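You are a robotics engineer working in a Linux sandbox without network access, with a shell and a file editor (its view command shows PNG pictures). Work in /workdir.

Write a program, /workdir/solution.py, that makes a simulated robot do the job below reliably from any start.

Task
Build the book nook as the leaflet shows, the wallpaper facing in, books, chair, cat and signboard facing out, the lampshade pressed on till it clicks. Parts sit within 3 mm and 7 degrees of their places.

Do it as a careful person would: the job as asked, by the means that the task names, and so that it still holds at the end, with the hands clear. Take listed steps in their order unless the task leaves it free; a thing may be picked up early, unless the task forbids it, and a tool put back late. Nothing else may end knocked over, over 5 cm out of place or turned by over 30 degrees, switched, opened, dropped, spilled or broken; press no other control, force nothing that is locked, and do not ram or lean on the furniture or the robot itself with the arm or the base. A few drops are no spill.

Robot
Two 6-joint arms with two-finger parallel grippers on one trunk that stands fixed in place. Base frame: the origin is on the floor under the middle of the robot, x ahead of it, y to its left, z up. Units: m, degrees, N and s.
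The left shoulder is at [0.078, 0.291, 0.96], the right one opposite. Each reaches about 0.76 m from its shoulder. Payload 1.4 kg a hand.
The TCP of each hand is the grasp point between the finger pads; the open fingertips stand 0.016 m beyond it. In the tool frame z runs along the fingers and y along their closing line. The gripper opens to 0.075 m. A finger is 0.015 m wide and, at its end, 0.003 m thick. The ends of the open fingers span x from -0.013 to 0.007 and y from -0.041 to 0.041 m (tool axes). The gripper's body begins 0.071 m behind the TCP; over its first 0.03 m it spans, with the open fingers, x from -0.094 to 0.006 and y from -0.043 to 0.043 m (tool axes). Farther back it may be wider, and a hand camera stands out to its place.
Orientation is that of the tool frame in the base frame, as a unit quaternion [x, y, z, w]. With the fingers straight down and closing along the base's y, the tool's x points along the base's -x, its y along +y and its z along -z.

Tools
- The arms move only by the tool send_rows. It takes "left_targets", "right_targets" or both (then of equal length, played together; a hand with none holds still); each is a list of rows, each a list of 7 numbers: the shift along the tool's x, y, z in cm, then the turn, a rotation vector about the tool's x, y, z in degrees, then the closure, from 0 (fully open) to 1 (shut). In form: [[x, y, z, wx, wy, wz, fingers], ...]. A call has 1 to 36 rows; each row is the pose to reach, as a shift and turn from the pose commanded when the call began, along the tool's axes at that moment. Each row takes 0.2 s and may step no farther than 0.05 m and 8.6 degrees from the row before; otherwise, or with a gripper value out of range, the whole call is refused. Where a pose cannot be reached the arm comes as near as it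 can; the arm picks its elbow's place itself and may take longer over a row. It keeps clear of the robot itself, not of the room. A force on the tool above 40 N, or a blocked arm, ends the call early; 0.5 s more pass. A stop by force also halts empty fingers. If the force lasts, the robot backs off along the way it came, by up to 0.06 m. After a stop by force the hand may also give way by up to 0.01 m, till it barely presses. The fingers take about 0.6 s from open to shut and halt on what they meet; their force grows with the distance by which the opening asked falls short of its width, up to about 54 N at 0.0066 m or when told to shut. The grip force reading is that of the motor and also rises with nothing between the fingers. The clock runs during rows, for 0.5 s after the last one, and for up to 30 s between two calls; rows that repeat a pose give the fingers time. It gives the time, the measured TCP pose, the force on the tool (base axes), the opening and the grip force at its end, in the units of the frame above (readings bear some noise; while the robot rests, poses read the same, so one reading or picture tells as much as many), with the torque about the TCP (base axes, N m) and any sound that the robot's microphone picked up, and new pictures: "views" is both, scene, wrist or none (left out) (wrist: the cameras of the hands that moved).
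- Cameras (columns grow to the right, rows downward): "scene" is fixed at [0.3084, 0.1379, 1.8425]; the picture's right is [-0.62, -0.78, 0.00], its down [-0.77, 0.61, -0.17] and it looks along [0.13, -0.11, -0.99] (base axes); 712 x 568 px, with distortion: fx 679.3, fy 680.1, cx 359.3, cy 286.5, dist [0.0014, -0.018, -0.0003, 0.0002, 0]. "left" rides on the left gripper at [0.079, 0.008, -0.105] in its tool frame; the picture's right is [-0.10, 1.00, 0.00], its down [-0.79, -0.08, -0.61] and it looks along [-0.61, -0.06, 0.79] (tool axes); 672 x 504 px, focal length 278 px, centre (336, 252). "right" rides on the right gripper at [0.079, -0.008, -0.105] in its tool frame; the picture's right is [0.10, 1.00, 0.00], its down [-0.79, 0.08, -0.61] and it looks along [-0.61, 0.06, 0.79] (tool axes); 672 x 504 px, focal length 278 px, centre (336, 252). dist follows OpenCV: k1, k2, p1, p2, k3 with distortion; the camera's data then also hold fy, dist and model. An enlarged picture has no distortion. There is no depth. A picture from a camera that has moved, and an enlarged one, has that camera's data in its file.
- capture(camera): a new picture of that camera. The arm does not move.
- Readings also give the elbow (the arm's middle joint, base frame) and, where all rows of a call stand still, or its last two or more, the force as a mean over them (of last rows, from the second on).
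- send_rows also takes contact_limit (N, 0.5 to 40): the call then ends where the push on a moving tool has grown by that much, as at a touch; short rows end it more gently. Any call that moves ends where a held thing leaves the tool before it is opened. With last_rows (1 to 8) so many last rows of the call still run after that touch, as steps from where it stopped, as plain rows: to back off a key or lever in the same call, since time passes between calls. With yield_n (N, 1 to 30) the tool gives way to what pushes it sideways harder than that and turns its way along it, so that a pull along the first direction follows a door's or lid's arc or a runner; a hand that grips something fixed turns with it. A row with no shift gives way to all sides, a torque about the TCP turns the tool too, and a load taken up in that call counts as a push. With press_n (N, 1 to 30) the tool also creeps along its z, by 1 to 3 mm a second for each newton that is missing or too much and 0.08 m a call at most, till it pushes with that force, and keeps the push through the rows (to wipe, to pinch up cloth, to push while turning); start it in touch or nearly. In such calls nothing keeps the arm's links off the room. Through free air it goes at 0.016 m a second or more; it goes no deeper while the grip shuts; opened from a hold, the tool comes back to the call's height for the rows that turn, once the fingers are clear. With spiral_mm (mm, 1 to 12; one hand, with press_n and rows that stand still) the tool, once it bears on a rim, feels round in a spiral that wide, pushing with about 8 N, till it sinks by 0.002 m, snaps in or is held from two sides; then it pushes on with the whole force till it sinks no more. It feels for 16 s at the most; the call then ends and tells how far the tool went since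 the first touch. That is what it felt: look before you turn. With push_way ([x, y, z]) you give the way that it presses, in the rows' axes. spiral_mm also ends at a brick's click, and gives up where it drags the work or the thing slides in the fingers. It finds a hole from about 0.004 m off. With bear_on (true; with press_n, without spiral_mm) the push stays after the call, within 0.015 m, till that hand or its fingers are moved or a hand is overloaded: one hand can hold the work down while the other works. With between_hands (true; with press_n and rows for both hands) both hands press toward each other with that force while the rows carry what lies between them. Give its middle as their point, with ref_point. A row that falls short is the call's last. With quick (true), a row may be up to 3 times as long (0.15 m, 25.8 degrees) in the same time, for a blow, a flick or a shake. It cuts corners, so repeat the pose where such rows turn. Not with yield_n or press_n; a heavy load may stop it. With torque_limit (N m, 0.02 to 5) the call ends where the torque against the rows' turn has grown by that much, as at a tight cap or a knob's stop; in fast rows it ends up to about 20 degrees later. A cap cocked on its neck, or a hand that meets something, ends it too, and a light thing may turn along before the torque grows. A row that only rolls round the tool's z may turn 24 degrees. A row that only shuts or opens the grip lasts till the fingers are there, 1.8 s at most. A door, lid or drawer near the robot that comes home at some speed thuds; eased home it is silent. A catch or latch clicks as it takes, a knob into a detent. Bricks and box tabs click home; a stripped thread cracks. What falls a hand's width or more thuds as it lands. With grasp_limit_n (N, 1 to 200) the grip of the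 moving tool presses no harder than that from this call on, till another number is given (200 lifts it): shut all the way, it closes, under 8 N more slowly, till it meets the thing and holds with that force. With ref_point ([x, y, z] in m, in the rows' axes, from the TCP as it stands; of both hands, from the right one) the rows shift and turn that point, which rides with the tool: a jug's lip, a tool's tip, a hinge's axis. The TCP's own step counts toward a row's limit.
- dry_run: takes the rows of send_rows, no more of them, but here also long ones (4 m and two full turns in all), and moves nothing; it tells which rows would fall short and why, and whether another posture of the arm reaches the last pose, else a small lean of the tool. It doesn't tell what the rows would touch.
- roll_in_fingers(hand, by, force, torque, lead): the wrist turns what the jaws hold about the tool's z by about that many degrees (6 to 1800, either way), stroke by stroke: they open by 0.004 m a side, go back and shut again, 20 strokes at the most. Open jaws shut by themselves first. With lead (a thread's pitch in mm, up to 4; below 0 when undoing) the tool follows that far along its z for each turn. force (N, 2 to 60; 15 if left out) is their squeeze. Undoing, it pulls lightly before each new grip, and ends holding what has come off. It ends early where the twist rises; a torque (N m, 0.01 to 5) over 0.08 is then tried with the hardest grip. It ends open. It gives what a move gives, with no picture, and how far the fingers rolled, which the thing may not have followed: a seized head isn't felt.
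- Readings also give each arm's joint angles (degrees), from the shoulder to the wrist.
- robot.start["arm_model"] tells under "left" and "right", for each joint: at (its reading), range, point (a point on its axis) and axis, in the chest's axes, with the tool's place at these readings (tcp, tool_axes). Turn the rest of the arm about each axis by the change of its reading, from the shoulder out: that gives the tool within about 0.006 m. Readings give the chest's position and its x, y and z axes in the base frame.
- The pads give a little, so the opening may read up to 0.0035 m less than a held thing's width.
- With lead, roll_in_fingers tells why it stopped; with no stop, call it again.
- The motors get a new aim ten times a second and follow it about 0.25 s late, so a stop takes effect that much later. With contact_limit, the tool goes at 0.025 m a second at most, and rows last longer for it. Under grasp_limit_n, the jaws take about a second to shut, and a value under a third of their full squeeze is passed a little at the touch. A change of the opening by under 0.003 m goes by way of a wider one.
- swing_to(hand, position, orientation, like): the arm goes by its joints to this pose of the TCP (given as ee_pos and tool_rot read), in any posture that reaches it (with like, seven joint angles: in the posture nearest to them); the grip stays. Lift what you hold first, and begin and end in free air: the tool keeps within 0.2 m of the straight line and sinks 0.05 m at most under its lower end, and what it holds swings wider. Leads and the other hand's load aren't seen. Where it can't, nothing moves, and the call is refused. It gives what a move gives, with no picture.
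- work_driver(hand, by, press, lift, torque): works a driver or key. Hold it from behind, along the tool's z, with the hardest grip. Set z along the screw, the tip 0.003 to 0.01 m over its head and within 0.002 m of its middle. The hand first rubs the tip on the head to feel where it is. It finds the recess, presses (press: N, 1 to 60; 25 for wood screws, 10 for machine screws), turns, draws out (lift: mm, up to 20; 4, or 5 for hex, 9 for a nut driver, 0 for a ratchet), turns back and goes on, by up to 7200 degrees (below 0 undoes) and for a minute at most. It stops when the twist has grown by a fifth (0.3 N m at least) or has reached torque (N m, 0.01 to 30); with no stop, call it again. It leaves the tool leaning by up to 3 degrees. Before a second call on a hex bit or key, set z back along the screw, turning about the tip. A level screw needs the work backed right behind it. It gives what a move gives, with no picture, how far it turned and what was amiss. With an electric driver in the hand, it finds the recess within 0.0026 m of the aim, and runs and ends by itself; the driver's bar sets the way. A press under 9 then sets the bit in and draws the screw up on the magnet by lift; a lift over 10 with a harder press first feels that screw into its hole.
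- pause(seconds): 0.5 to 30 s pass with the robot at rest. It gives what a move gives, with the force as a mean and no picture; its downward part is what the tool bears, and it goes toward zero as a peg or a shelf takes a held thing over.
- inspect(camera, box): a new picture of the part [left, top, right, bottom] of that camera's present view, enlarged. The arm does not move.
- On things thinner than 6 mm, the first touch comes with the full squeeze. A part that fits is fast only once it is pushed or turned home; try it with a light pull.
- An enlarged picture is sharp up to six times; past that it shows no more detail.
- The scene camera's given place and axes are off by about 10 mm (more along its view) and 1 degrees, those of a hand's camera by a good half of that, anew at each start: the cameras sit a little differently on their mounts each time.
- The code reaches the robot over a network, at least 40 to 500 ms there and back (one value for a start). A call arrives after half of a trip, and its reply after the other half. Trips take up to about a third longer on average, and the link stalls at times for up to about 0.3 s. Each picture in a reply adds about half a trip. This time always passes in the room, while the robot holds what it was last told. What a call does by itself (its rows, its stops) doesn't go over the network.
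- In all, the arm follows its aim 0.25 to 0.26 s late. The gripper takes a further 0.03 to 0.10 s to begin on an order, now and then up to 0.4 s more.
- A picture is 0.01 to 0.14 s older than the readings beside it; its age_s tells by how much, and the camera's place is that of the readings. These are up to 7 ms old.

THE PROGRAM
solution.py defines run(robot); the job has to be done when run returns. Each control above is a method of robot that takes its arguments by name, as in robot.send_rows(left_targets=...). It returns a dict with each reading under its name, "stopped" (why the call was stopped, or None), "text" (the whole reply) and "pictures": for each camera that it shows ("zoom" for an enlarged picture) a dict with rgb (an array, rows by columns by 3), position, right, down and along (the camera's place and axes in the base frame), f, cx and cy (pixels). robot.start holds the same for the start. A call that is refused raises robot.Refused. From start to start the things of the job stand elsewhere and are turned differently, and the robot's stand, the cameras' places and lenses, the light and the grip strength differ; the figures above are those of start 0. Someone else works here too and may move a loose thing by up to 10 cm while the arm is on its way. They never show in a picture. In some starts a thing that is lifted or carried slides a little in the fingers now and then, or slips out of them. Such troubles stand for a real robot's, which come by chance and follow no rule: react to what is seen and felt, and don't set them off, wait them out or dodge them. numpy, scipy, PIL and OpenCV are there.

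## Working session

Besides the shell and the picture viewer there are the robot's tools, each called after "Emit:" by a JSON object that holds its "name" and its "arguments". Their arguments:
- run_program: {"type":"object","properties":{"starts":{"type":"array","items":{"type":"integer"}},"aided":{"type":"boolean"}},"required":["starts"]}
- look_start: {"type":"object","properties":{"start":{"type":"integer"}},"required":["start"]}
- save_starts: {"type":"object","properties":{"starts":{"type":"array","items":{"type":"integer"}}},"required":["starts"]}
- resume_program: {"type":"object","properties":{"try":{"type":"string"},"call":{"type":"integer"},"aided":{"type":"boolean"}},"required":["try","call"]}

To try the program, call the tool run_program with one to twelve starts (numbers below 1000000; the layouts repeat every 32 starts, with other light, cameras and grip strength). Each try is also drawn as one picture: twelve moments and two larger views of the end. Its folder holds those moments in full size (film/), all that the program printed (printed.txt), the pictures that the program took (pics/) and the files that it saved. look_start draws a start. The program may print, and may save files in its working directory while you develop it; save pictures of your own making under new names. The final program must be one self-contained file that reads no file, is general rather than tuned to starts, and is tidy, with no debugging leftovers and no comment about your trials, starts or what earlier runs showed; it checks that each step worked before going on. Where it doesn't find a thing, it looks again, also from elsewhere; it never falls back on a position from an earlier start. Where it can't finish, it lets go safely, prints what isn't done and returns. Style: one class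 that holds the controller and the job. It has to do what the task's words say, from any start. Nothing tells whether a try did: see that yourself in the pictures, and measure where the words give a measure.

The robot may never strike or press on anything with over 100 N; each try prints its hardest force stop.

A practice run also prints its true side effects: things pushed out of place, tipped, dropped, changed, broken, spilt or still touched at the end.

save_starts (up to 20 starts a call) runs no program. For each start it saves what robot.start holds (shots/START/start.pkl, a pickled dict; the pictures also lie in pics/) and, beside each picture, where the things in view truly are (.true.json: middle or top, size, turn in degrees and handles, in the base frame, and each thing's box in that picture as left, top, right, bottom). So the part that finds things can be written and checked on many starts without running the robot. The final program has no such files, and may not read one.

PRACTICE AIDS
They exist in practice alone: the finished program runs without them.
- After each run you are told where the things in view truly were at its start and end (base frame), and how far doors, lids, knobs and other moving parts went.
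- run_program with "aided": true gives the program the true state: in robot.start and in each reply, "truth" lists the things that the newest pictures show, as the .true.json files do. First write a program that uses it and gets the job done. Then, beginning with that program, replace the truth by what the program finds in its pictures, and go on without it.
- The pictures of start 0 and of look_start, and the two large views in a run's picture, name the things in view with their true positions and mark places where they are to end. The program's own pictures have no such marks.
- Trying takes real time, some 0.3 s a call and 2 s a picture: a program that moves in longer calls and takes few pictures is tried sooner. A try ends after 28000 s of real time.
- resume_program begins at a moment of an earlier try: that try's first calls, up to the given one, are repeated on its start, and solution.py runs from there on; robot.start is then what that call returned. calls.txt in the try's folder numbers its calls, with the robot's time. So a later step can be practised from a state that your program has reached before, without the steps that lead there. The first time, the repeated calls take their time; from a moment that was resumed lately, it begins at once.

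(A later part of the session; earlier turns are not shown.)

```bash
cd /workdir && cat src/kit.py
```

```text
# ---------------------------------------------------------------- the kit, in mm; the front of a part is its -y

TABLE_Z = 0.74
PLY, SLOT, TAB, PEG, BOARD, SHELF = 4.9, 5.4, 9.0, 4.5, 15.0, 30.0
MAT, OAK, BIRCH, CHAR, CUT = (125, 150, 120), (210, 155, 87), (215, 175, 118), (38, 30, 22), (85, 65, 50)
BRASS, WALNUT, OCHRE, BLACK = (115, 95, 25), (82, 60, 43), (160, 115, 42), (30, 30, 30)
FLOOR_PEGS = [(-56, 43), (-20, 43), (56, 42), (10, 14), (30, 14), (-28, -8), (20, -28)]


def peg(x, y, z, paint=(190, 150, 100)):
    return lathe([(2.5, z), (2.5, z + 2.4), (1.9, z + 3.8), (0.8, z + PEG)], paint, (x, y), 12)


def coat(ground, axis, side, *areas, rest=None):
    """Paint with convex areas of other colours on the faces that look to this side of an axis."""
    def paint(points, normals):
        colour = np.tile(np.array(ground, float), (len(points), 1))
        flat = np.delete(points, axis, axis=1)
        for line, shade in areas:
            way, to = np.diff(line, axis=0), flat[:, None] - line[:-1]
            colour[(way[:, 0] * to[..., 1] >= way[:, 1] * to[..., 0]).all(1)] = shade
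        away = normals[:, axis] * side < 0.5
        colour[away] = ground if rest is None else rest(normals[away])
        return colour
    return paint


def plywood(ground=(150, 115, 70), *areas):
    return coat(ground, 1, -1, *areas, rest=lambda n: np.where(n[:, 1:2] > 0.5, (150, 115, 70), CUT))


def plate(outline, paint):
    return Solid([(x, y, z) for x, z in outline for y in (-PLY / 2, PLY / 2)], paint)


def mirrored(outline):
    return [(side * x, z) for x, z in outline for side in (-1, 1)]


def tab(x, width, z=0.0, length=-TAB):
    end = z + length
    half = [(width / 2, z), (width / 2, end - math.copysign(1.3, length)), (width / 2 - 1.3, end)]
    return plate(np.array(mirrored(half)) + (x, 0), plywood())


def rounded(width, low, high, radius):
    corners = ((1, high - radius), (-1, high - radius), (-1, low + radius), (1, low + radius))
    line = [(side * (width / 2 - radius) + radius * math.cos(a), z + radius * math.sin(a))
            for k, (side, z) in enumerate(corners) for a in (k + np.arange(5) / 4) * math.pi / 2]
    return np.array(line + line[:1])


def cushion(xs, ys, zs, radius=3.1):
    a = np.radians([0, 30, 60, 90])
    ways = np.array([(math.cos(u) * math.cos(v), math.sin(u) * math.cos(v), math.sin(v)) for u in a for v in a])
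    return Solid(np.concatenate([(x, y, z) + radius * (ways - 1) * (i, j, k) for x, i in zip(xs, (-1, 1))
                                 for y, j in zip(ys, (-1, 1)) for z, k in zip(zs, (-1, 1))]), OCHRE)


def tube(path, radius, paint):
    ball = radius * unit(np.array([way for way in np.ndindex(3, 3, 3) if way != (1, 1, 1)]) - 1.0)
    return [Solid(np.r_[ball + (a[0], 0, a[1]), ball + (b[0], 0, b[1])], paint) for a, b in zip(path, path[1:])]


def board(length, width, colour, areas=(), pegs=()):
    """A floor plate or rack: a dark cut edge over a paler base."""
    xs, ys = (-length / 2, length / 2), (-width / 2, width / 2)
    top = box(xs, ys, (-10, 0), coat(colour, 2, 1, *areas, rest=lambda n: CHAR))
    solids = [top, box(xs, ys, (-BOARD, -10), UNKNOWN, False)] + [peg(x, y, 0) for x, y in pegs]
    return Shape(solids, *([marks([line for line, _ in areas], 2, 0, 1)] if areas else []))


def floor_shape():
    red = (187, 76, 61)
    rug = [(ellipse(7, -10, 46 - inset, 36 - inset), colour) for inset, colour in
           ((0, red), (4.1, (245, 220, 160)), (5.8, red), (9.5, (85, 105, 105)), (12.4, red))]
    slots = [(x, 60, 20.9, SLOT) for x in (-40, 40)] + [(x, y, SLOT, 20.9) for x in (-75, 75) for y in (-35, 35)]
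    slots += [(-50, -46, 16.9, SLOT), (20, -60, 12.9, SLOT), (56, -60, 12.9, SLOT)]
    return board(170, 140, OAK, rug + [(rectangle(*slot), CHAR) for slot in slots], FLOOR_PEGS)


def shelf_shape(colour, pegs):
    books = rectangle(0, 17.05, 51, 19.9)
    case = box((-28, 28), (-9.95, 9.95), (0, SHELF), coat(colour, 1, -1, (books, UNKNOWN)))
    return Shape([case] + [peg(x, 0, SHELF) for x in pegs], marks([books], 1, -9.95, -1))


def turned(colour, *profiles, top=None, sides=24):
    return Shape([lathe(profile, colour, sides=sides) for profile in profiles] + ([top] if top else []))


def chair_shape():
    return Shape([box((-18.1, 18.1), (-15, 15), (0, 5.5), (60, 42, 30)), cushion((-17, 17), (8.2, 16.1), (5.5, 42)),
                  cushion((-12.1, 12.1), (-16, 9.2), (5.5, 16)), cushion((-19.1, -12.1), (-15, 12.3), (5.5, 25.2)),
                  cushion((12.1, 19.1), (-15, 12.3), (5.5, 25.2))])


def plant_shape():
    return Shape([lathe([(6.75, 0), (8.4, 11.2), (7.5, 11.9)], (105, 60, 38)),
                  lathe([(6, 12), (8.3, 15.6), (8.3, 19.1), (7.2, 21.2), (3.5, 24.3)], (80, 120, 60), sides=16)])


def teapot_shape():
    china = (185, 188, 172)
    belly = lathe([(6.8, 0), (8.45, 5), (8, 9.9), (5, 13.5), (2, 16.1)], china)
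    return Shape([belly] + tube([(-7, 4), (-11.8, 5), (-11.8, 11), (-6, 12)], 1, china)
                 + tube([(7, 5), (11, 7), (12.7, 12.2)], 1.3, china))


def wall_shape(width, tabs, paper, frame, inner, top_tabs=(-45, 45)):
    areas = [(rectangle(0, 17, width + 2, 36), (65, 45, 25)), frame, inner]
    solids = [plate(rectangle(0, 60, width, 120), plywood(paper, *areas))]
    solids += [tab(x, 20) for x in (-tabs, tabs)] + [tab(x, 14, 120, 8) for x in top_tabs]
    return Shape(solids, marks([[(-width / 2, 35), (width / 2, 35)], frame[0], inner[0]], 1, -PLY / 2, -1))


def sign_shape():
    ink, lines = (38, 32, 42), [rounded(96 - 2 * inset, inset, 26 - inset, 4.2 - inset / 2) for inset in (1.45, 2.5)]
    face = plate(rounded(96, 0, 26, 4.2), plywood(ink, (lines[0], (130, 110, 70)), (lines[1], ink)))
    return Shape([face, tab(0, 30)], marks(lines, 1, -PLY / 2, -1))


def railing_shape():
    paint = plywood((125, 102, 65))
    bars = [(0, 2.6, 56, 5.2), (0, 23.6, 56, 5)] + [(x, 13.15, 5, 15.9) for x in (-13, 0, 13)]
    bars += [(x, 13.15, 4.5, 15.9) for x in (-25.75, 25.75)]
    return Shape([plate(rectangle(*bar), paint) for bar in bars] + [tab(x, 12) for x in (-18, 18)])


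def cat_shape():
    belly = np.maximum(ellipse(0, 8, 5.1, 9), (-9, 0))
    paint = plywood((150, 92, 35), (belly, (150, 138, 112)))
    body = mirrored([(11.9, 0), (13.5, 8.2), (12.9, 13.9), (10.5, 20), (6.2, 24.5)])
    head = mirrored([(6.2, 24.5), (8.3, 27), (8.9, 29.8), (8.2, 35.9), (3.2, 37.3)])
    ears = [[(8.2 * side, 35.9), (8 * side, 41.9), (3.2 * side, 37.3)] for side in (-1, 1)]
    return Shape([plate(outline, paint) for outline in [body, head] + ears] + [tab(0, 16)],
                 marks([belly[np.r_[-10:0, 1:43]]], 1, -PLY / 2, -1))


def beam_shape():
    slots = [rectangle(x, 0, 5.5, 15.2) for x in (-75, 75)] + [rectangle(0, 0, 31, 5.5)]
    paint = coat((125, 90, 70), 2, 1, *[(slot, UNKNOWN) for slot in slots], rest=lambda n: (60, 42, 32))
    return Shape([box((-85, 85), (-12, 12), (0, 8.8), paint)], marks(slots, 2, 8.8, 1))


def leaflet_shape():
    card = [(x, y + back, z) for x in (-210, 210) for y, z in ((0, 0), (148.5, 257.2)) for back in (0, 2)]
    prop = [(x, y, z) for x in (-208, 208) for y, z in ((5, 0), (175, 0), (150, 250))]
    return Shape([Solid(card, (215, 215, 195)), Solid(prop, UNKNOWN, False)])


PAD, TIP = np.array([-1.5, 0, 11]) * MM, np.array([3.5, 0, 15.5]) * MM
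FINGER_END = np.array([[6.5, 0, 16], [-6, 0, 16]]) * MM
LEANS = (-22.5, -15, -7.5, 0, 7.5, 15, 22.5, 30, 37.5, 43, 47, 50, 53)
DETOUR = 7.0
ALONG, ACROSS, AROUND = (0, 180), (90, 270), range(0, 360, 15)


def grips(point, width, headings=AROUND, skews=(0,), pad=PAD, extra=0.0):
    """Ways to take a part at a point where it is this wide. A skewed hand turns the part as it shuts."""
    return [SimpleNamespace(point=np.array(point) * MM, width=width * MM, heading=heading, skew=skew, pad=pad,
                            cost=extra) for heading in headings for skew in skews]


def peg_grips():
    pairs = [(np.array(a), np.array(b)) for a, b in itertools.combinations(FLOOR_PEGS, 2) if 30 < math.dist(a, b) < 55]
    return [grip for a, b in pairs for grip in grips((*(a + b) / 2, 0), math.dist(a, b) + 5,
            math.atan2(*(b - a)[::-1]) / RAD + np.array(ACROSS), pad=TIP, extra=np.linalg.norm(a + b) / 80)]


class Kind:
    """A thing of the kit: its shape, the hand's poses to hold it, and its seat (x, y, z, turn) on the floor plate.

    Symmetry is how many of its turns look the same, 0 for a round part. Depth is how far it sinks into its seat.
    Holds of one family leave the part in the hand in the same way.
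    """

    def __init__(self, name, shape, ways=(), seat=(0, 0, 0, 0), on=(), symmetry=1, depth=PEG):
        self.name, self.shape, self.on, self.symmetry, self.depth = name, shape, on, symmetry, depth * MM
        self.seat = upright(*np.array(seat[:3]) * MM, seat[3] * RAD)
        self.turns = np.array([turn(2, a * RAD) for a in range(0, 360, 360 // symmetry if symmetry else 15)])
        self.cloud = shape_cloud(shape)
        self.grips, holds, families, spans, costs = [], [], [], [], []
        for grip, lean in itertools.product(ways, LEANS):
            hold = tool_pose(grip.point, (grip.heading + grip.skew) * RAD, lean * RAD) @ shift(*-grip.pad)
            hold[2, 3] += max(0, min(1.5 * MM, grip.point[2]) - apply(hold, FINGER_END)[:, 2].min())
            self.grips.append(grip)
            holds.append(hold)
            costs.append(grip.cost + ((lean - 12) / 25) ** 2)
            families.append((*grip.point, grip.width, lean, grip.heading % (360 / symmetry) if symmetry else 0))
            x, y, z = apply(inv(hold), self.cloud).T
            between = (x < 10 * MM) & (x > 0.9 * np.minimum(z, 0) - 24 * MM)
            spans.append(round(2 * np.abs(y[between]).max(), 3) if grip.skew else grip.width)
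        self.holds, self.spans, self.costs = np.array(holds), np.array(spans), np.array(costs)
        self.skews = np.array([abs(grip.skew) / 12 for grip in self.grips])
        self.square = self.skews == 0
        self.coarse = self.square & np.array([grip.heading % 30 != 15 for grip in self.grips], bool)
        self.families = np.unique(np.array(families), axis=0, return_inverse=True)[1].ravel() if ways else None

    def by_family(self, costs):
        """The least of the holds' costs in each family, along the last axis."""
        order = np.argsort(self.families, kind="stable")
        return np.minimum.reduceat(costs[..., order], np.flatnonzero(np.diff(self.families[order], prepend=-1)), -1)


def kit():
    """The leaflet, the two racks, the floor plate and then the parts in the leaflet's order."""
    skews = (0, -13, 13, -26, 26)
    shelf = grips((0, 0, 21), 20, ALONG, skews) + grips((0, 0, 21), 56, ACROSS, skews, extra=0.3)
    chair = grips((0, 0, 17), 38.2, ACROSS, skews) + grips((0, 0, 12), 32, ALONG, skews, extra=1)
    wall = [grip for x in (0, -25, 25) for grip in grips((x, 0, 107), PLY, ALONG, extra=abs(x) / 50)]
    lamp = turned(BRASS, [(9.8, 0), (9.8, 5.4), (4.45, 9)], [(4.45, 9), (4.45, 29.7)],
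                  [(4.45, 29.7), (5.95, 34), (5.95, 47.5), (4.45, 52)], [(4.45, 52), (4.45, 62)],
                  top=peg(0, 0, 62, BRASS))
    shade = turned((205, 185, 135), [(13.7, 0), (13.3, 5), (9.2, 19.1)], sides=32)
    stool = turned((52, 98, 90), [(9.1, 0), (10.5, 12), (8, 15)])
    leg = turned(WALNUT, [(9.9, 0), (9.9, 5.6), (4.45, 9.1)], [(4.45, 9.1), (4.45, 11.3)],
                 [(4.45, 11.3), (6.5, 13.7), (6.5, 24)], top=peg(0, 0, 24))
    disc = turned((195, 155, 100), [(16.2, 0), (17, 8.6)], top=peg(0, 0, 8.6), sides=32)
    window = wall_shape(144, 40, (125, 115, 85), (rectangle(33, 77, 46, 62), (40, 30, 22)),
                        (rectangle(33, 77, 40.4, 56.4), (80, 100, 115)), ())
    picture = wall_shape(125, 35, (35, 70, 45), (rectangle(-6.5, 78.8, 40, 42.5), (130, 85, 30)),
                         (rectangle(-6.5, 78.8, 34.6, 37.1), (130, 120, 95)))
    clock = wall_shape(125, 35, (115, 48, 36), (ellipse(0, 82, 16, 16), (45, 35, 25)),
                       (ellipse(0, 82, 13.6, 13.6), (170, 170, 145)))
    beam, side_walls = (beam_shape(), grips((0, 0, 7), 24, ALONG)), ("picture wall", "clock wall")
    teapot = grips((0, 0, 9), 16.9, [heading for heading in AROUND if not 50 < heading % 180 < 130])
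    return [
        Kind("leaflet", leaflet_shape()),
        Kind("wall rack", board(160, 120, BIRCH)),
        Kind("small rack", board(260, 50, BIRCH)),
        Kind("floor", floor_shape(), peg_grips()),
        Kind("red shelf", shelf_shape((130, 52, 45), (-18, 18)), shelf, (-38, 43, 0, 0)),
        Kind("green shelf", shelf_shape((52, 92, 56), (-18, 18)), shelf, (-38, 43, SHELF, 0), ["red shelf"]),
        Kind("blue shelf", shelf_shape((48, 66, 102), (0,)), shelf, (-38, 43, 2 * SHELF, 0), ["green shelf"]),
        Kind("pot plant", plant_shape(), grips((0, 0, 13), 17), (-38, 43, 3 * SHELF, 0), ["blue shelf"], 0),
        Kind("lamp stand", lamp, grips((0, 0, 40), 11.9), (56, 42, 0, 0), symmetry=0),
        Kind("lampshade", shade, grips((0, 0, 6), 27), (56, 42, 62, 0), ["lamp stand"], 0),
        Kind("armchair", chair_shape(), chair, (20, 14, 0, 0)),
        Kind("footstool", stool, grips((0, 0, 11), 21), (20, -28, 0, 0), symmetry=0),
        Kind("table leg", leg, grips((0, 0, 19), 13), (-28, -8, 0, 0), symmetry=0),
        Kind("table disc", disc, grips((0, 0, 7), 34), (-28, -8, 24, 0), ["table leg"], 0),
        Kind("teapot", teapot_shape(), teapot, (-28, -8, 32.6, 0), ["table disc"]),
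        Kind("railing", railing_shape(), grips((0, 0, 18), PLY, ALONG), (38, -60, 0, 0), depth=TAB),
        Kind("cat", cat_shape(), grips((0, 0, 24), PLY, ALONG), (-50, -46, 0, 0), depth=TAB),
        Kind("window wall", window, wall, (0, 60, 0, 0), depth=TAB),
        Kind("picture wall", picture, wall, (-75, 0, 0, 90), depth=TAB),
        Kind("clock wall", clock, wall + grips((0, 0, 107), PLY, ALONG, skews[1:], extra=2 * DETOUR), (75, 0, 0, -90), depth=TAB),
        Kind("back beam", *beam, (0, 45, 120, 0), side_walls, 2, 8),
        Kind("front beam", *beam, (0, -45, 120, 0), side_walls, 2, 8),
        Kind("signboard", sign_shape(), grips((0, 0, 16), PLY, ALONG), (0, -45, 128.8, 0), ["front beam"], depth=TAB),
    ]


RACKED = {"clock wall": ("wall rack", 0, -42), "picture wall": ("wall rack", 0, 0), "window wall": ("wall rack", 0, 42),
          "signboard": ("small rack", -70, 0), "railing": ("small rack", 35.5, 0), "cat": ("small rack", 107.5, 0)}
BACKDROP = Body(Shape([box((-200, 1400), (-1000, 1200), (600, 660), MAT, False)]), np.eye(4))
ROBOT_STAND = Body(Shape([box((-100, 175), (-430, 430), (700, 850), UNKNOWN, False)]
                         + [lathe([(102, 850), (102, 1250)], UNKNOWN, (60, y), 12, False) for y in (-300, 300)]), np.eye(4))
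```

```bash
cd /workdir && sed -n 1,400p src/job.py
```

```text
# ---------------------------------------------------------------- the job

SEARCH_ORDER = ["floor", "wall rack", "leaflet", "small rack", "back beam", "front beam", "armchair", "blue shelf",
                "green shelf", "red shelf", "table disc", "lampshade", "teapot", "footstool", "pot plant", "lamp stand",
                "table leg"]
MISTAKEN_TURNS = {"floor": 2, "wall rack": 2, "small rack": 2, "armchair": 4, "teapot": 12}
NEARBY = from_vectors(np.array(list(itertools.product((-4, -2, 0, 2, 4), (-4, -2, 0, 2, 4), (0,)))) * MM)
RISE, SLACK, MOST_TROUBLES = 28 * MM, 5 * MM, 4
SIDED = ("red shelf", "green shelf", "blue shelf", "armchair", "teapot")


class Trouble(Exception):
    """A step did not go as planned; perhaps a thing has to be searched for anew."""

    def __init__(self, text, lost=None):
        super().__init__(text)
        self.lost = lost


class BookNook:
    def __init__(self, robot):
        self.robot, self.belief, self.random = robot, Belief(), np.random.default_rng(0)
        self.arms = [Arm(robot, side, self.belief) for side in ("left", "right")]
        self.scene = SceneCamera(robot, self.belief)
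        self.things = {kind.name: Thing(kind, self.belief) for kind in kit()}
        self.floor, self.parts = self.things["floor"], list(self.things.values())[4:]
        self.rack, self.mat, self.unsure = self.things["wall rack"], None, set()
        self.site, self.home, self.berth, self.ready = None, None, None, False

    # ------------------------------------------------------------ seeing

    def bodies(self, without=()):
        return [thing.body for thing in self.things.values() if thing.known and thing not in without] + [ROBOT_STAND]

    def with_load(self, thing):
        return [thing] + [part for part in self.parts if part.parent is thing]

    def hands(self):
        return [body for arm in self.arms for body in arm.bodies]

    def picture(self, eye, points=None, rim=12):
        """A new view, enlarged to these points."""
        eye.lens.pose, low, high = eye.camera, np.zeros(2), eye.lens.size
        if points is not None:
            pixels = eye.lens.project(points)
            low, high = np.maximum(pixels.min(0) - rim, 0), np.minimum(pixels.max(0) + rim, eye.lens.size)
        half = np.clip(((high - low) / eye.lens.size).max(), 1 / 5, 1) * eye.lens.size / 2
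        middle = np.clip((low + high) / 2, half, eye.lens.size - half)
        picture = eye.inspect([int(v) for v in np.r_[middle - half, middle + half]])
        if eye.balance is None:
            eye.balance = mat_balance(picture["rgb"])
        return View(picture, eye.camera, eye.balance)

    def expected(self, eye, thing):
        """Derivative and covariance of a thing's pose as this camera sees it."""
        _, slope = self.belief.linear(lambda: inv(eye.camera) @ thing.pose, eye.eye_keys + thing.keys)
        return slope, self.belief.variance(slope) + np.diag(spread(0.1, 0.1, 0.05, 0.05) ** 2)

    def outline(self, eye, *things):
        """Points that a picture must take in to show these things wherever they may be."""
        points = []
        for thing in things:
            slack = 2.5 * np.sqrt(np.diag(self.expected(eye, thing)[1])[:3].max()) + 2 * MM
            middle = (thing.shape.low + thing.shape.high) / 2
            points.append(apply(thing.pose, thing.shape.corners + slack * np.sign(thing.shape.corners - middle)))
        return np.concatenate(points)

    def fit(self, eye, view, thing, more=np.zeros(6)):
        """Lays a thing onto a view, within what is known of its place and this much more."""
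        view.pose, body = eye.camera, thing.body
        prior = self.expected(eye, thing)[1] + np.diag(np.square(more))
        group = self.with_load(thing)
        others = in_line(view.eye, body, self.bodies(group) + self.hands()) + [BACKDROP]
        fit = Fit(view, body, prior, others, [one.body for one in group[1:]])
        return fit.search(int(np.clip(3 * blur_of(view, body, prior), 6, 90)))

    def accept(self, eye, view, thing, fit):
        self.belief.learn(self.expected(eye, thing)[0], *with_model_error(fit, view.eye, thing.body))

    def see(self, eye, view, thing, *wider, enough=0.6):
        """Finds a thing in a view and learns from it. If it is not where expected, the wider spreads are tried."""
        best, used = self.fit(eye, view, thing), np.zeros(6)
        for more in wider:
            if best.support < 0.8:
                fit = self.fit(eye, view, thing, more)
                if fit.support > best.support + 0.08:
                    best, used = fit, more
        if best.support < enough or best.count < 25:
            return False
        thing.loosen(used)
        self.accept(eye, view, thing, best)
        return True

    def bearing(self, eye, thing, at):
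        """What the colours in a view tell of a thing's pose: its direction and, roughly, its turn."""
        sight, size = unit(apply(inv(at), eye.camera[:3, 3])), np.ptp(thing.shape.corners, axis=0).max()
        information = np.zeros((6, 6))
        information[:3, :3] = (np.eye(3) - np.outer(sight, sight)) / (2 * MM + 0.02 * size) ** 2
        information[5, 5] = 1 / (2 * RAD + 5 * MM / size) ** 2
        return information

    def assume(self, eye, thing, at):
        """Takes a thing to stand on the table where this camera seems to show it."""
        thing.put(None, at, spread(100, 0.3, 0.05, 30 if thing.kind.symmetry else 0.05))
        self.belief.learn(self.expected(eye, thing)[0], self.bearing(eye, thing, at), np.zeros(6))

    def recognise(self, eye, view, thing, at):
        """How well a view shows a thing near this pose, in the best of the turns that look alike, and its pose there."""
        group, count, found = self.with_load(thing), MISTAKEN_TURNS.get(thing.name, 1), []
        thing.local = None
        colours = Colours(view, self.bodies() + self.hands())
        for k in range(count):
            self.assume(eye, thing, at @ turn(2, 2 * math.pi * k / count))
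            fit = self.fit(eye, view, thing)
            colour = colours.scores([Body(one.shape, fit.motion @ one.pose) for one in group], count=250)[0][0]
            there = fit.motion @ thing.pose
            place = view.on_level(view.project(there[:3, 3]), at[2, 3])
            found.append(((fit.count > 25) * (fit.support + min(colour, 0.6)), upright(*place, yaw_of(there))))
        thing.local = None
        return max(found, key=lambda entry: entry[0])

    def find(self, thing, eye, view):
        """Searches a whole view for a loose thing by its colours, and makes sure of it in enlarged views."""
        thing.local, view.pose = None, eye.camera
        group = [Body(one.shape, np.eye(4) if one is thing else one.relative) for one in self.with_load(thing)]
        colours, tried = Colours(view, self.bodies() + self.hands()), []
        for score, at in colours.search(group, thing.kind.symmetry, self.mat)[:3]:
            if score > 0.2 and not any(merit > 1.15 for merit, *_ in tried):
                self.assume(eye, thing, at)
                zoom = self.picture(eye, self.outline(eye, *self.with_load(thing)))
                tried.append((*self.recognise(eye, zoom, thing, at), zoom))
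        merit, at, zoom = max(tried, key=lambda entry: entry[0], default=(0, None, None))
        if merit > 0.85:
            self.assume(eye, thing, at)
            self.see(eye, zoom, thing, enough=0.3)
            self.unsure |= {thing.name} & set(SIDED)
        return thing.known

    def survey(self):
        """Finds with the fixed camera all that it shows."""
        view = self.picture(self.scene)
        self.mat = outline_of_mat(view)
        for thing in self.things.values():
            thing.local = None
        for name, (rack, x, y) in RACKED.items():
            self.things[name].put(self.things[rack], shift(x * MM, y * MM), spread(0.4, 0.2, 0.5, 0.3))
        for name in SEARCH_ORDER:
            self.find(self.things[name], self.scene, view)

    def see_fingers(self, arm):
        """Finds where the hand's camera truly sits from the open fingers in its picture."""
        body = arm.bodies[0]
        view = self.picture(arm, apply(body.pose, grid((-10, 10), (-55, 55), (-35, 28), pitch=200)))
        slope = self.belief.linear(lambda: inv(arm.camera) @ arm.pose, arm.eye_keys)[1]
        fit = Fit(view, body, self.belief.variance(slope) + np.diag(spread(0.3, 0.3, 0.1, 0.1) ** 2)).search(60)
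        if fit.support > 0.6:
            weaken = np.linalg.inv(np.eye(6) + fit.evidence @ np.diag(spread(0.5, 0.5, 1.5, 1.5) ** 2))
            self.belief.learn(slope, weaken @ fit.evidence, weaken @ (fit.evidence + fit.prior) @ fit.vector)
        return fit.support > 0.6

    def viewpoints(self, arm, middle, ground):
        """Poses near a point that the empty hand can take at ease, well above this height."""
        states = np.r_[middle[:2], ground, math.atan2(*(middle - arm.base)[1::-1]), 0] + self.random.uniform(
            (-0.3, -0.28, 0.04, -1.9, -0.3), (0.15, 0.28, 0.2, 1.9, 0.8), (6000, 5))
        poses = poses_of(states)
        _, joints, stretch = arm.solve(poses)
        poses = poses[(joints > 8 * RAD) & (stretch > 15 * MM) & (states[:, 0] > 0.25)][:900]
        return poses[Room(self.bodies(), ground).clearance(poses, self.hand_cloud(arm, OPEN)) > 0.025]

    def shown(self, arm, poses, points, room):
        """For each pose of the hand and each point, whether the hand's camera would show it."""
        cameras = poses @ arm.mount
        x, y, z = np.einsum("nji,nkj->ink", cameras[:, :3, :3], points - cameras[:, None, :3, 3])
        shown = (np.abs(x) < 0.8 * z) & (y < -0.12 * z) & (y > -0.7 * z)
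        i, k = np.nonzero(shown)
        shown[i, k] = room.in_sight(cameras[i, :3, 3], points[k])
        return shown

    def calibrate(self, arm):
        """Learns an arm's errors from views of the floor plate out of very different postures."""
        middle = self.floor.pose[:3, 3]
        poses = self.viewpoints(arm, middle, TABLE_Z + 0.14)
        poses = poses[self.shown(arm, poses, middle[None], Room(self.bodies([self.floor])))[:, 0]]
        distance = np.linalg.norm((poses @ arm.mount)[:, :3, 3] - middle, axis=1)
        poses = poses[distance < np.percentile(distance, 70)]
        q, chosen, fingers, views = arm.solve(poses)[0], [], False, 0
        for _ in range(5):
            apart = np.linalg.norm((q[:, None] - q[chosen]) * (3, 2, 1.5, 1.5, 1.5, 0.7), axis=2).min(1, initial=9)
            chosen.append(int(np.argmax(apart)))
        for k in sorted(chosen, key=lambda k: q[k, 5]):
            self.travel(arm, poses[k], OPEN)
            view = self.picture(arm, self.outline(arm, self.floor) if views else None)
            fingers = fingers or self.see_fingers(arm)
            self.glimpse(arm, view, self.floor)
            views += self.see(arm, view, self.floor)
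        return fingers and views >= 3

    def glimpse(self, eye, view, thing):
        """Learns from the colours alone where a view shows a thing, if that is only roughly known."""
        view.pose = eye.camera
        slope, covariance = self.expected(eye, thing)
        if blur_of(view, thing.body, covariance) > 12:
            colours = Colours(view, self.hands())
            score, at = colours.align([Body(thing.shape, np.eye(4))], thing.pose, 2 * covariance, 1600, 9)
            information = self.bearing(eye, thing, at) + np.diag(spread(10, 10, 3, 3) ** -2.0)
            if score > 0.3:
                self.belief.learn(slope, information, information @ to_vector(inv(thing.pose) @ at))

    def examine(self, part):
        """Looks at a part from before or behind to tell which way it faces."""
        middle, room = apply(part.pose, (0, 0, part.shape.high[2] / 2)), Room(self.bodies([part]))
        faces = apply(part.pose, [(0, part.shape.low[1], part.shape.high[2] / 2), (0, part.shape.high[1], part.shape.high[2] / 2)])
        options = []
        for arm in self.arms:
            poses = self.viewpoints(arm, middle, TABLE_Z + 0.03)
            sight = (poses @ arm.mount)[:, :3, 3] - middle
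            facing = unit(sight) @ part.pose[:3, 1]
            shown = self.shown(arm, poses, faces, room)[np.arange(len(poses)), np.int32(facing > 0)]
            merit = shown * np.minimum(np.abs(facing), 0.6) / np.maximum(np.linalg.norm(sight, axis=1), 0.17)
            options += [(merit[k], arm, poses[k]) for k in np.argsort(-merit)[:1]]
        _, arm, target = max(options, key=lambda option: option[0])
        self.travel(arm, target, OPEN)
        view = self.picture(arm, self.outline(arm, part), 25)
        merit, at = self.recognise(arm, view, part, part.pose)
        if merit < 0.9:
            raise Trouble(f"the {part.name} is not where it was", part)
        self.assume(arm, part, at)
        self.see(arm, view, part, enough=0.3)
        if part.name.endswith("shelf") and not books_in_front(view, part.pose):
            self.assume(arm, part, part.pose @ turn(2, math.pi))
            self.see(arm, view, part, enough=0.3)
        self.unsure.discard(part.name)

    def review(self):
        """Makes sure with the fixed camera that the loose things stand where they are believed to."""
        self.park(*self.arms)
        view = self.picture(self.scene)
        loose = [thing for thing in map(self.things.get, SEARCH_ORDER) if not isinstance(thing.parent, Arm) and not thing.seated]
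        for thing in loose:
            if thing.known:
                group = self.with_load(thing)
                score, seen = Colours(view, self.bodies(group) + self.hands()).scores([one.body for one in group], NEARBY)
                if seen.mean() > 0.5 and score.max() < 0.22:
                    thing.local = None
        for thing in loose:
            if not thing.known:
                self.find(thing, self.scene, view)
        self.explore([thing for thing in loose if not thing.known], view)

    def explore(self, missing, view):
        """Searches with the hands' cameras, first where the fixed camera does not see."""
        if not missing:
            return
        spots = np.stack(np.meshgrid(np.arange(0.25, 0.8, 0.04), np.arange(-0.6, 0.75, 0.04), TABLE_Z + 0.01), -1).reshape(-1, 3)
        room = Room(self.bodies())
        spots = spots[(inside(self.mat, spots) > -0.03) & room.in_sight(spots + UP, spots)]
        seen = view.inside(view.project(spots), 10) & (cast(view.eye, unit(spots - view.eye), self.bodies() + self.hands())[0] == np.inf)
        wanted = np.where(seen, 0.05, 1.0)
        options = [(arm, poses) for arm in self.arms
                   for poses in [self.viewpoints(arm, arm.base + (0.45, 0, 0), TABLE_Z + 0.12)[:150]]]
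        shown = [self.shown(arm, poses, spots, room) & (np.linalg.norm(spots - poses[:, None, :3, 3], axis=2) < 0.38)
                 for arm, poses in options]
        for _ in range(8):
            side = int(np.argmax([(some @ wanted).max() for some in shown]))
            (arm, poses), k = options[side], np.argmax(shown[side] @ wanted)
            wanted[shown[side][k]] *= 0.02
            self.travel(arm, poses[k], OPEN)
            view = self.picture(arm)
            missing = [thing for thing in missing if not self.find(thing, arm, view)]
            if not missing:
                return

    def get_to_know(self):
        """Finds all things, and the errors of the arms and cameras."""
        for arm in self.arms:
            arm.swing(tool_pose(arm.base + (0.22, arm.base[1] / 3, 0.06), arm.base[1], 0.1))
            arm.follow(paced(np.array([state_of(arm.pose, arm), arm.rest]), MARGINS[-1]), closure=0.0)
        for _ in range(3):
            self.survey()
            if self.floor.known:
                before = inv(self.scene.camera) @ self.floor.pose
                learnt = all([self.calibrate(arm) for arm in self.arms])
                self.park(*self.arms)
                view = self.picture(self.scene, self.outline(self.scene, self.floor))
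                fit = self.fit(self.scene, view, self.floor, spread(3, 0, 0, 1))
                after = fit.motion @ self.floor.pose
                moved = view.project(apply(after, self.floor.shape.corners)) - view.project(
                    apply(self.scene.camera @ before, self.floor.shape.corners))
                if learnt and fit.support > 0.6 and np.abs(moved).max() < 5:
                    self.mat = outline_of_mat(self.picture(self.scene))
                    return self.review()
            for eye in self.arms + [self.scene]:
                eye.forget()
        raise Trouble("the floor plate cannot be seen well enough")

    # ------------------------------------------------------------ planning

    def seat(self, part):
        """Where a part belongs: its place on the floor plate, shifted with the parts that carry it."""
        under = [self.things[name] for name in part.kind.on]
        shifts = [apply(one.relative @ inv(one.kind.seat), (*one.kind.seat[:2, 3], part.kind.seat[2, 3])) - one.kind.seat[:3, 3]
                  for one in under if one.seated]
        return self.floor.pose @ shift(*np.mean(shifts or [np.zeros(3)], 0)[:2]) @ part.kind.seat

    def nook(self, part, site):
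        """The nook as it will stand at this site when a part's turn comes."""
        return [Body(self.floor.shape, site)] + [Body(one.shape, site @ (one.relative if one.seated else one.kind.seat))
                                                 for one in self.parts[:self.parts.index(part)]]

    def outlook(self, part, site):
        """All that will stand about when a part's turn comes."""
        return self.nook(part, site) + self.bodies([self.floor] + self.parts[:self.parts.index(part) + 1])

    def hold_costs(self, part, at, others, taking=True, reach=True):
        """For each arm and each hold, how hard it is to take the part at this pose or to put it there."""
        kind, tools = part.kind, at @ part.kind.holds
        costs = np.tile(np.where(kind.square | taking, kind.costs / 2 + kind.skews * taking, np.inf), (2, 1))
        if reach:
            costs += [reach_costs(arm, tools, RISE) for arm in self.arms]
        some = np.isfinite(costs).any(0)
        gaps = np.minimum(kind.spans[some] + 2 * (SLACK if taking else SLACK - MM), OPEN)
        costs[:, some] += room_costs(self.arms[0], tools[some], gaps, Body(part.shape, at), others)[0]
        return costs

    def transfer(self, part, at, others):
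        """The cost, the arm and the hold of the best way to take a part from where it is to this pose."""
        kind = part.kind
        costs = self.hold_costs(part, part.pose, self.bodies([part]))
        costs += kind.by_family(self.hold_costs(part, at, others, False))[:, kind.families]
        side, k = np.unravel_index(np.argmin(costs), costs.shape)
        return costs[side, k], self.arms[side], k

    def reach_table(self, kind, places, some):
        """For each arm, each of these places of a part and some of its holds, the cost of reaching it."""
        costs = np.full((2, len(places), len(kind.holds)), np.inf, np.float32)
        for first in range(0, len(places), 100):
            tools = places[first:first + 100, None] @ kind.holds[some]
            costs[:, first:first + 100, some] = [reach_costs(arm, tools, RISE) for arm in self.arms]
        return costs

    def lane(self, board, goal):
        """The floor plate or a rack at some places on its way to this pose."""
        return [Body(board.shape, blend(board.pose, goal, share)) for share in np.linspace(0, 1, 6)]

    def in_lane(self, site):
        """The things that are in the way if the floor plate is slid to this site."""
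        outlines = [footprint(body) for body in self.lane(self.floor, site)]
        return [thing for thing in self.things.values() if thing is not self.floor and not thing.parent
                for outline in [footprint(thing.body)] if math.dist(outline.mean(0), site[:2, 3]) < 0.45
                and any(distance_between(outline, one) < margin * MM for one, margin in zip(outlines[1:], (5, 7, 7, 7, 14)))]

    def berths(self, homeward, others=()):
        """Poses to which the wall rack can be slid: any near ones, or those that still count as its own place."""
        rack, steps = self.rack, range(-36, 37, 12)
        if homeward:
            berths = around(self.home, steps, steps, range(-21, 22, 7))
            berths = berths[np.linalg.norm(berths[:, :2, 3] - self.home[:2, 3], axis=1) < 39 * MM]
        else:
            berths = around(rack.pose, range(-120, 41, 20), range(-30, 260, 30), range(-75, 76, 15))
        room = Room(self.bodies(self.with_load(rack)) + list(others))
        least = min(4 * MM, room.clearance(rack.pose[None], rack.kind.cloud)[0])
        berths = berths[inside(self.mat, corners_at(berths, rack.shape)).min(1) > -10 * MM]
        ways = np.array([to_vector(inv(rack.pose) @ berth) for berth in berths])
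        for share in np.linspace(1, 0, 8, endpoint=False):
            ways = ways[room.clearance(rack.pose @ from_vectors(share * ways), rack.kind.cloud) >= least]
        return rack.pose @ from_vectors(np.r_[np.zeros((1, 6)), ways])

    def choose_site(self):
        """Where to build, so that each part can be taken to its seat and few things have to be moved."""
        here, kind = self.floor.pose, self.floor.kind
        sites = around(upright(0, 0, here[2, 3], yaw_of(here)), range(380, 530, 20), range(-80, 190, 25),
                       (0, -12, 12, -28, 28, -45, 45, -65, 65, -90, 90))
        sites = np.r_[[here], sites[inside(self.mat, corners_at(sites, kind.shape)).min(1) > 3 * MM]]
        slides = self.hold_costs(self.floor, here, self.bodies([self.floor]))[:, None] + self.reach_table(kind, sites, kind.coarse)
        totals = 3 + slides.min((0, 2)) + [np.linalg.norm(to_vector(inv(here) @ site) * (10, 10, 0, 0, 0, 2)) for site in sites]
        totals[0], berths = 0, [self.berths(homeward) for homeward in (False, True)]
        for count, part in enumerate(sorted(self.parts, key=lambda part: part.name not in RACKED)):
            kind = part.kind
            if count == len(RACKED):
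                totals[1:] += [sum(DETOUR if thing in self.parts else np.inf for thing in self.in_lane(site))
                               if total < totals.min() + 30 else np.inf for site, total in zip(sites[1:], totals[1:])]
                sites, totals = sites[np.isfinite(totals)], totals[np.isfinite(totals)]
            if part.parent is self.rack:
                takes = self.reach_table(kind, berths[part.name == "clock wall"] @ part.relative, kind.coarse).min(1)
            else:
                takes = self.hold_costs(part, part.pose, self.bodies([part, self.floor] + self.with_load(self.rack)))
            takes = np.minimum(kind.by_family(takes), np.inf if part.name in RACKED else DETOUR)
            puts = kind.by_family(self.reach_table(kind, sites @ kind.seat, kind.coarse)
                                  + self.hold_costs(part, here @ kind.seat, self.nook(part, here), False, False)[:, None])
            totals += np.minimum((takes[:, None] + puts).min((0, 2)), 10 * DETOUR)
        return sites[np.argmin(totals)]

    def choose_berth(self, homeward):
        """Where to slide the wall rack to, so that its walls and the parts around it can be had."""
        rack, handle, walls = self.rack, self.things["clock wall"], self.with_load(self.rack)[1:]
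        berths = self.berths(homeward, [] if homeward else self.lane(self.floor, self.site))
        slides = (self.hold_costs(handle, handle.pose, self.bodies([handle]))[:, None]
                  + self.reach_table(handle.kind, berths @ handle.relative, handle.kind.costs < np.inf))
```

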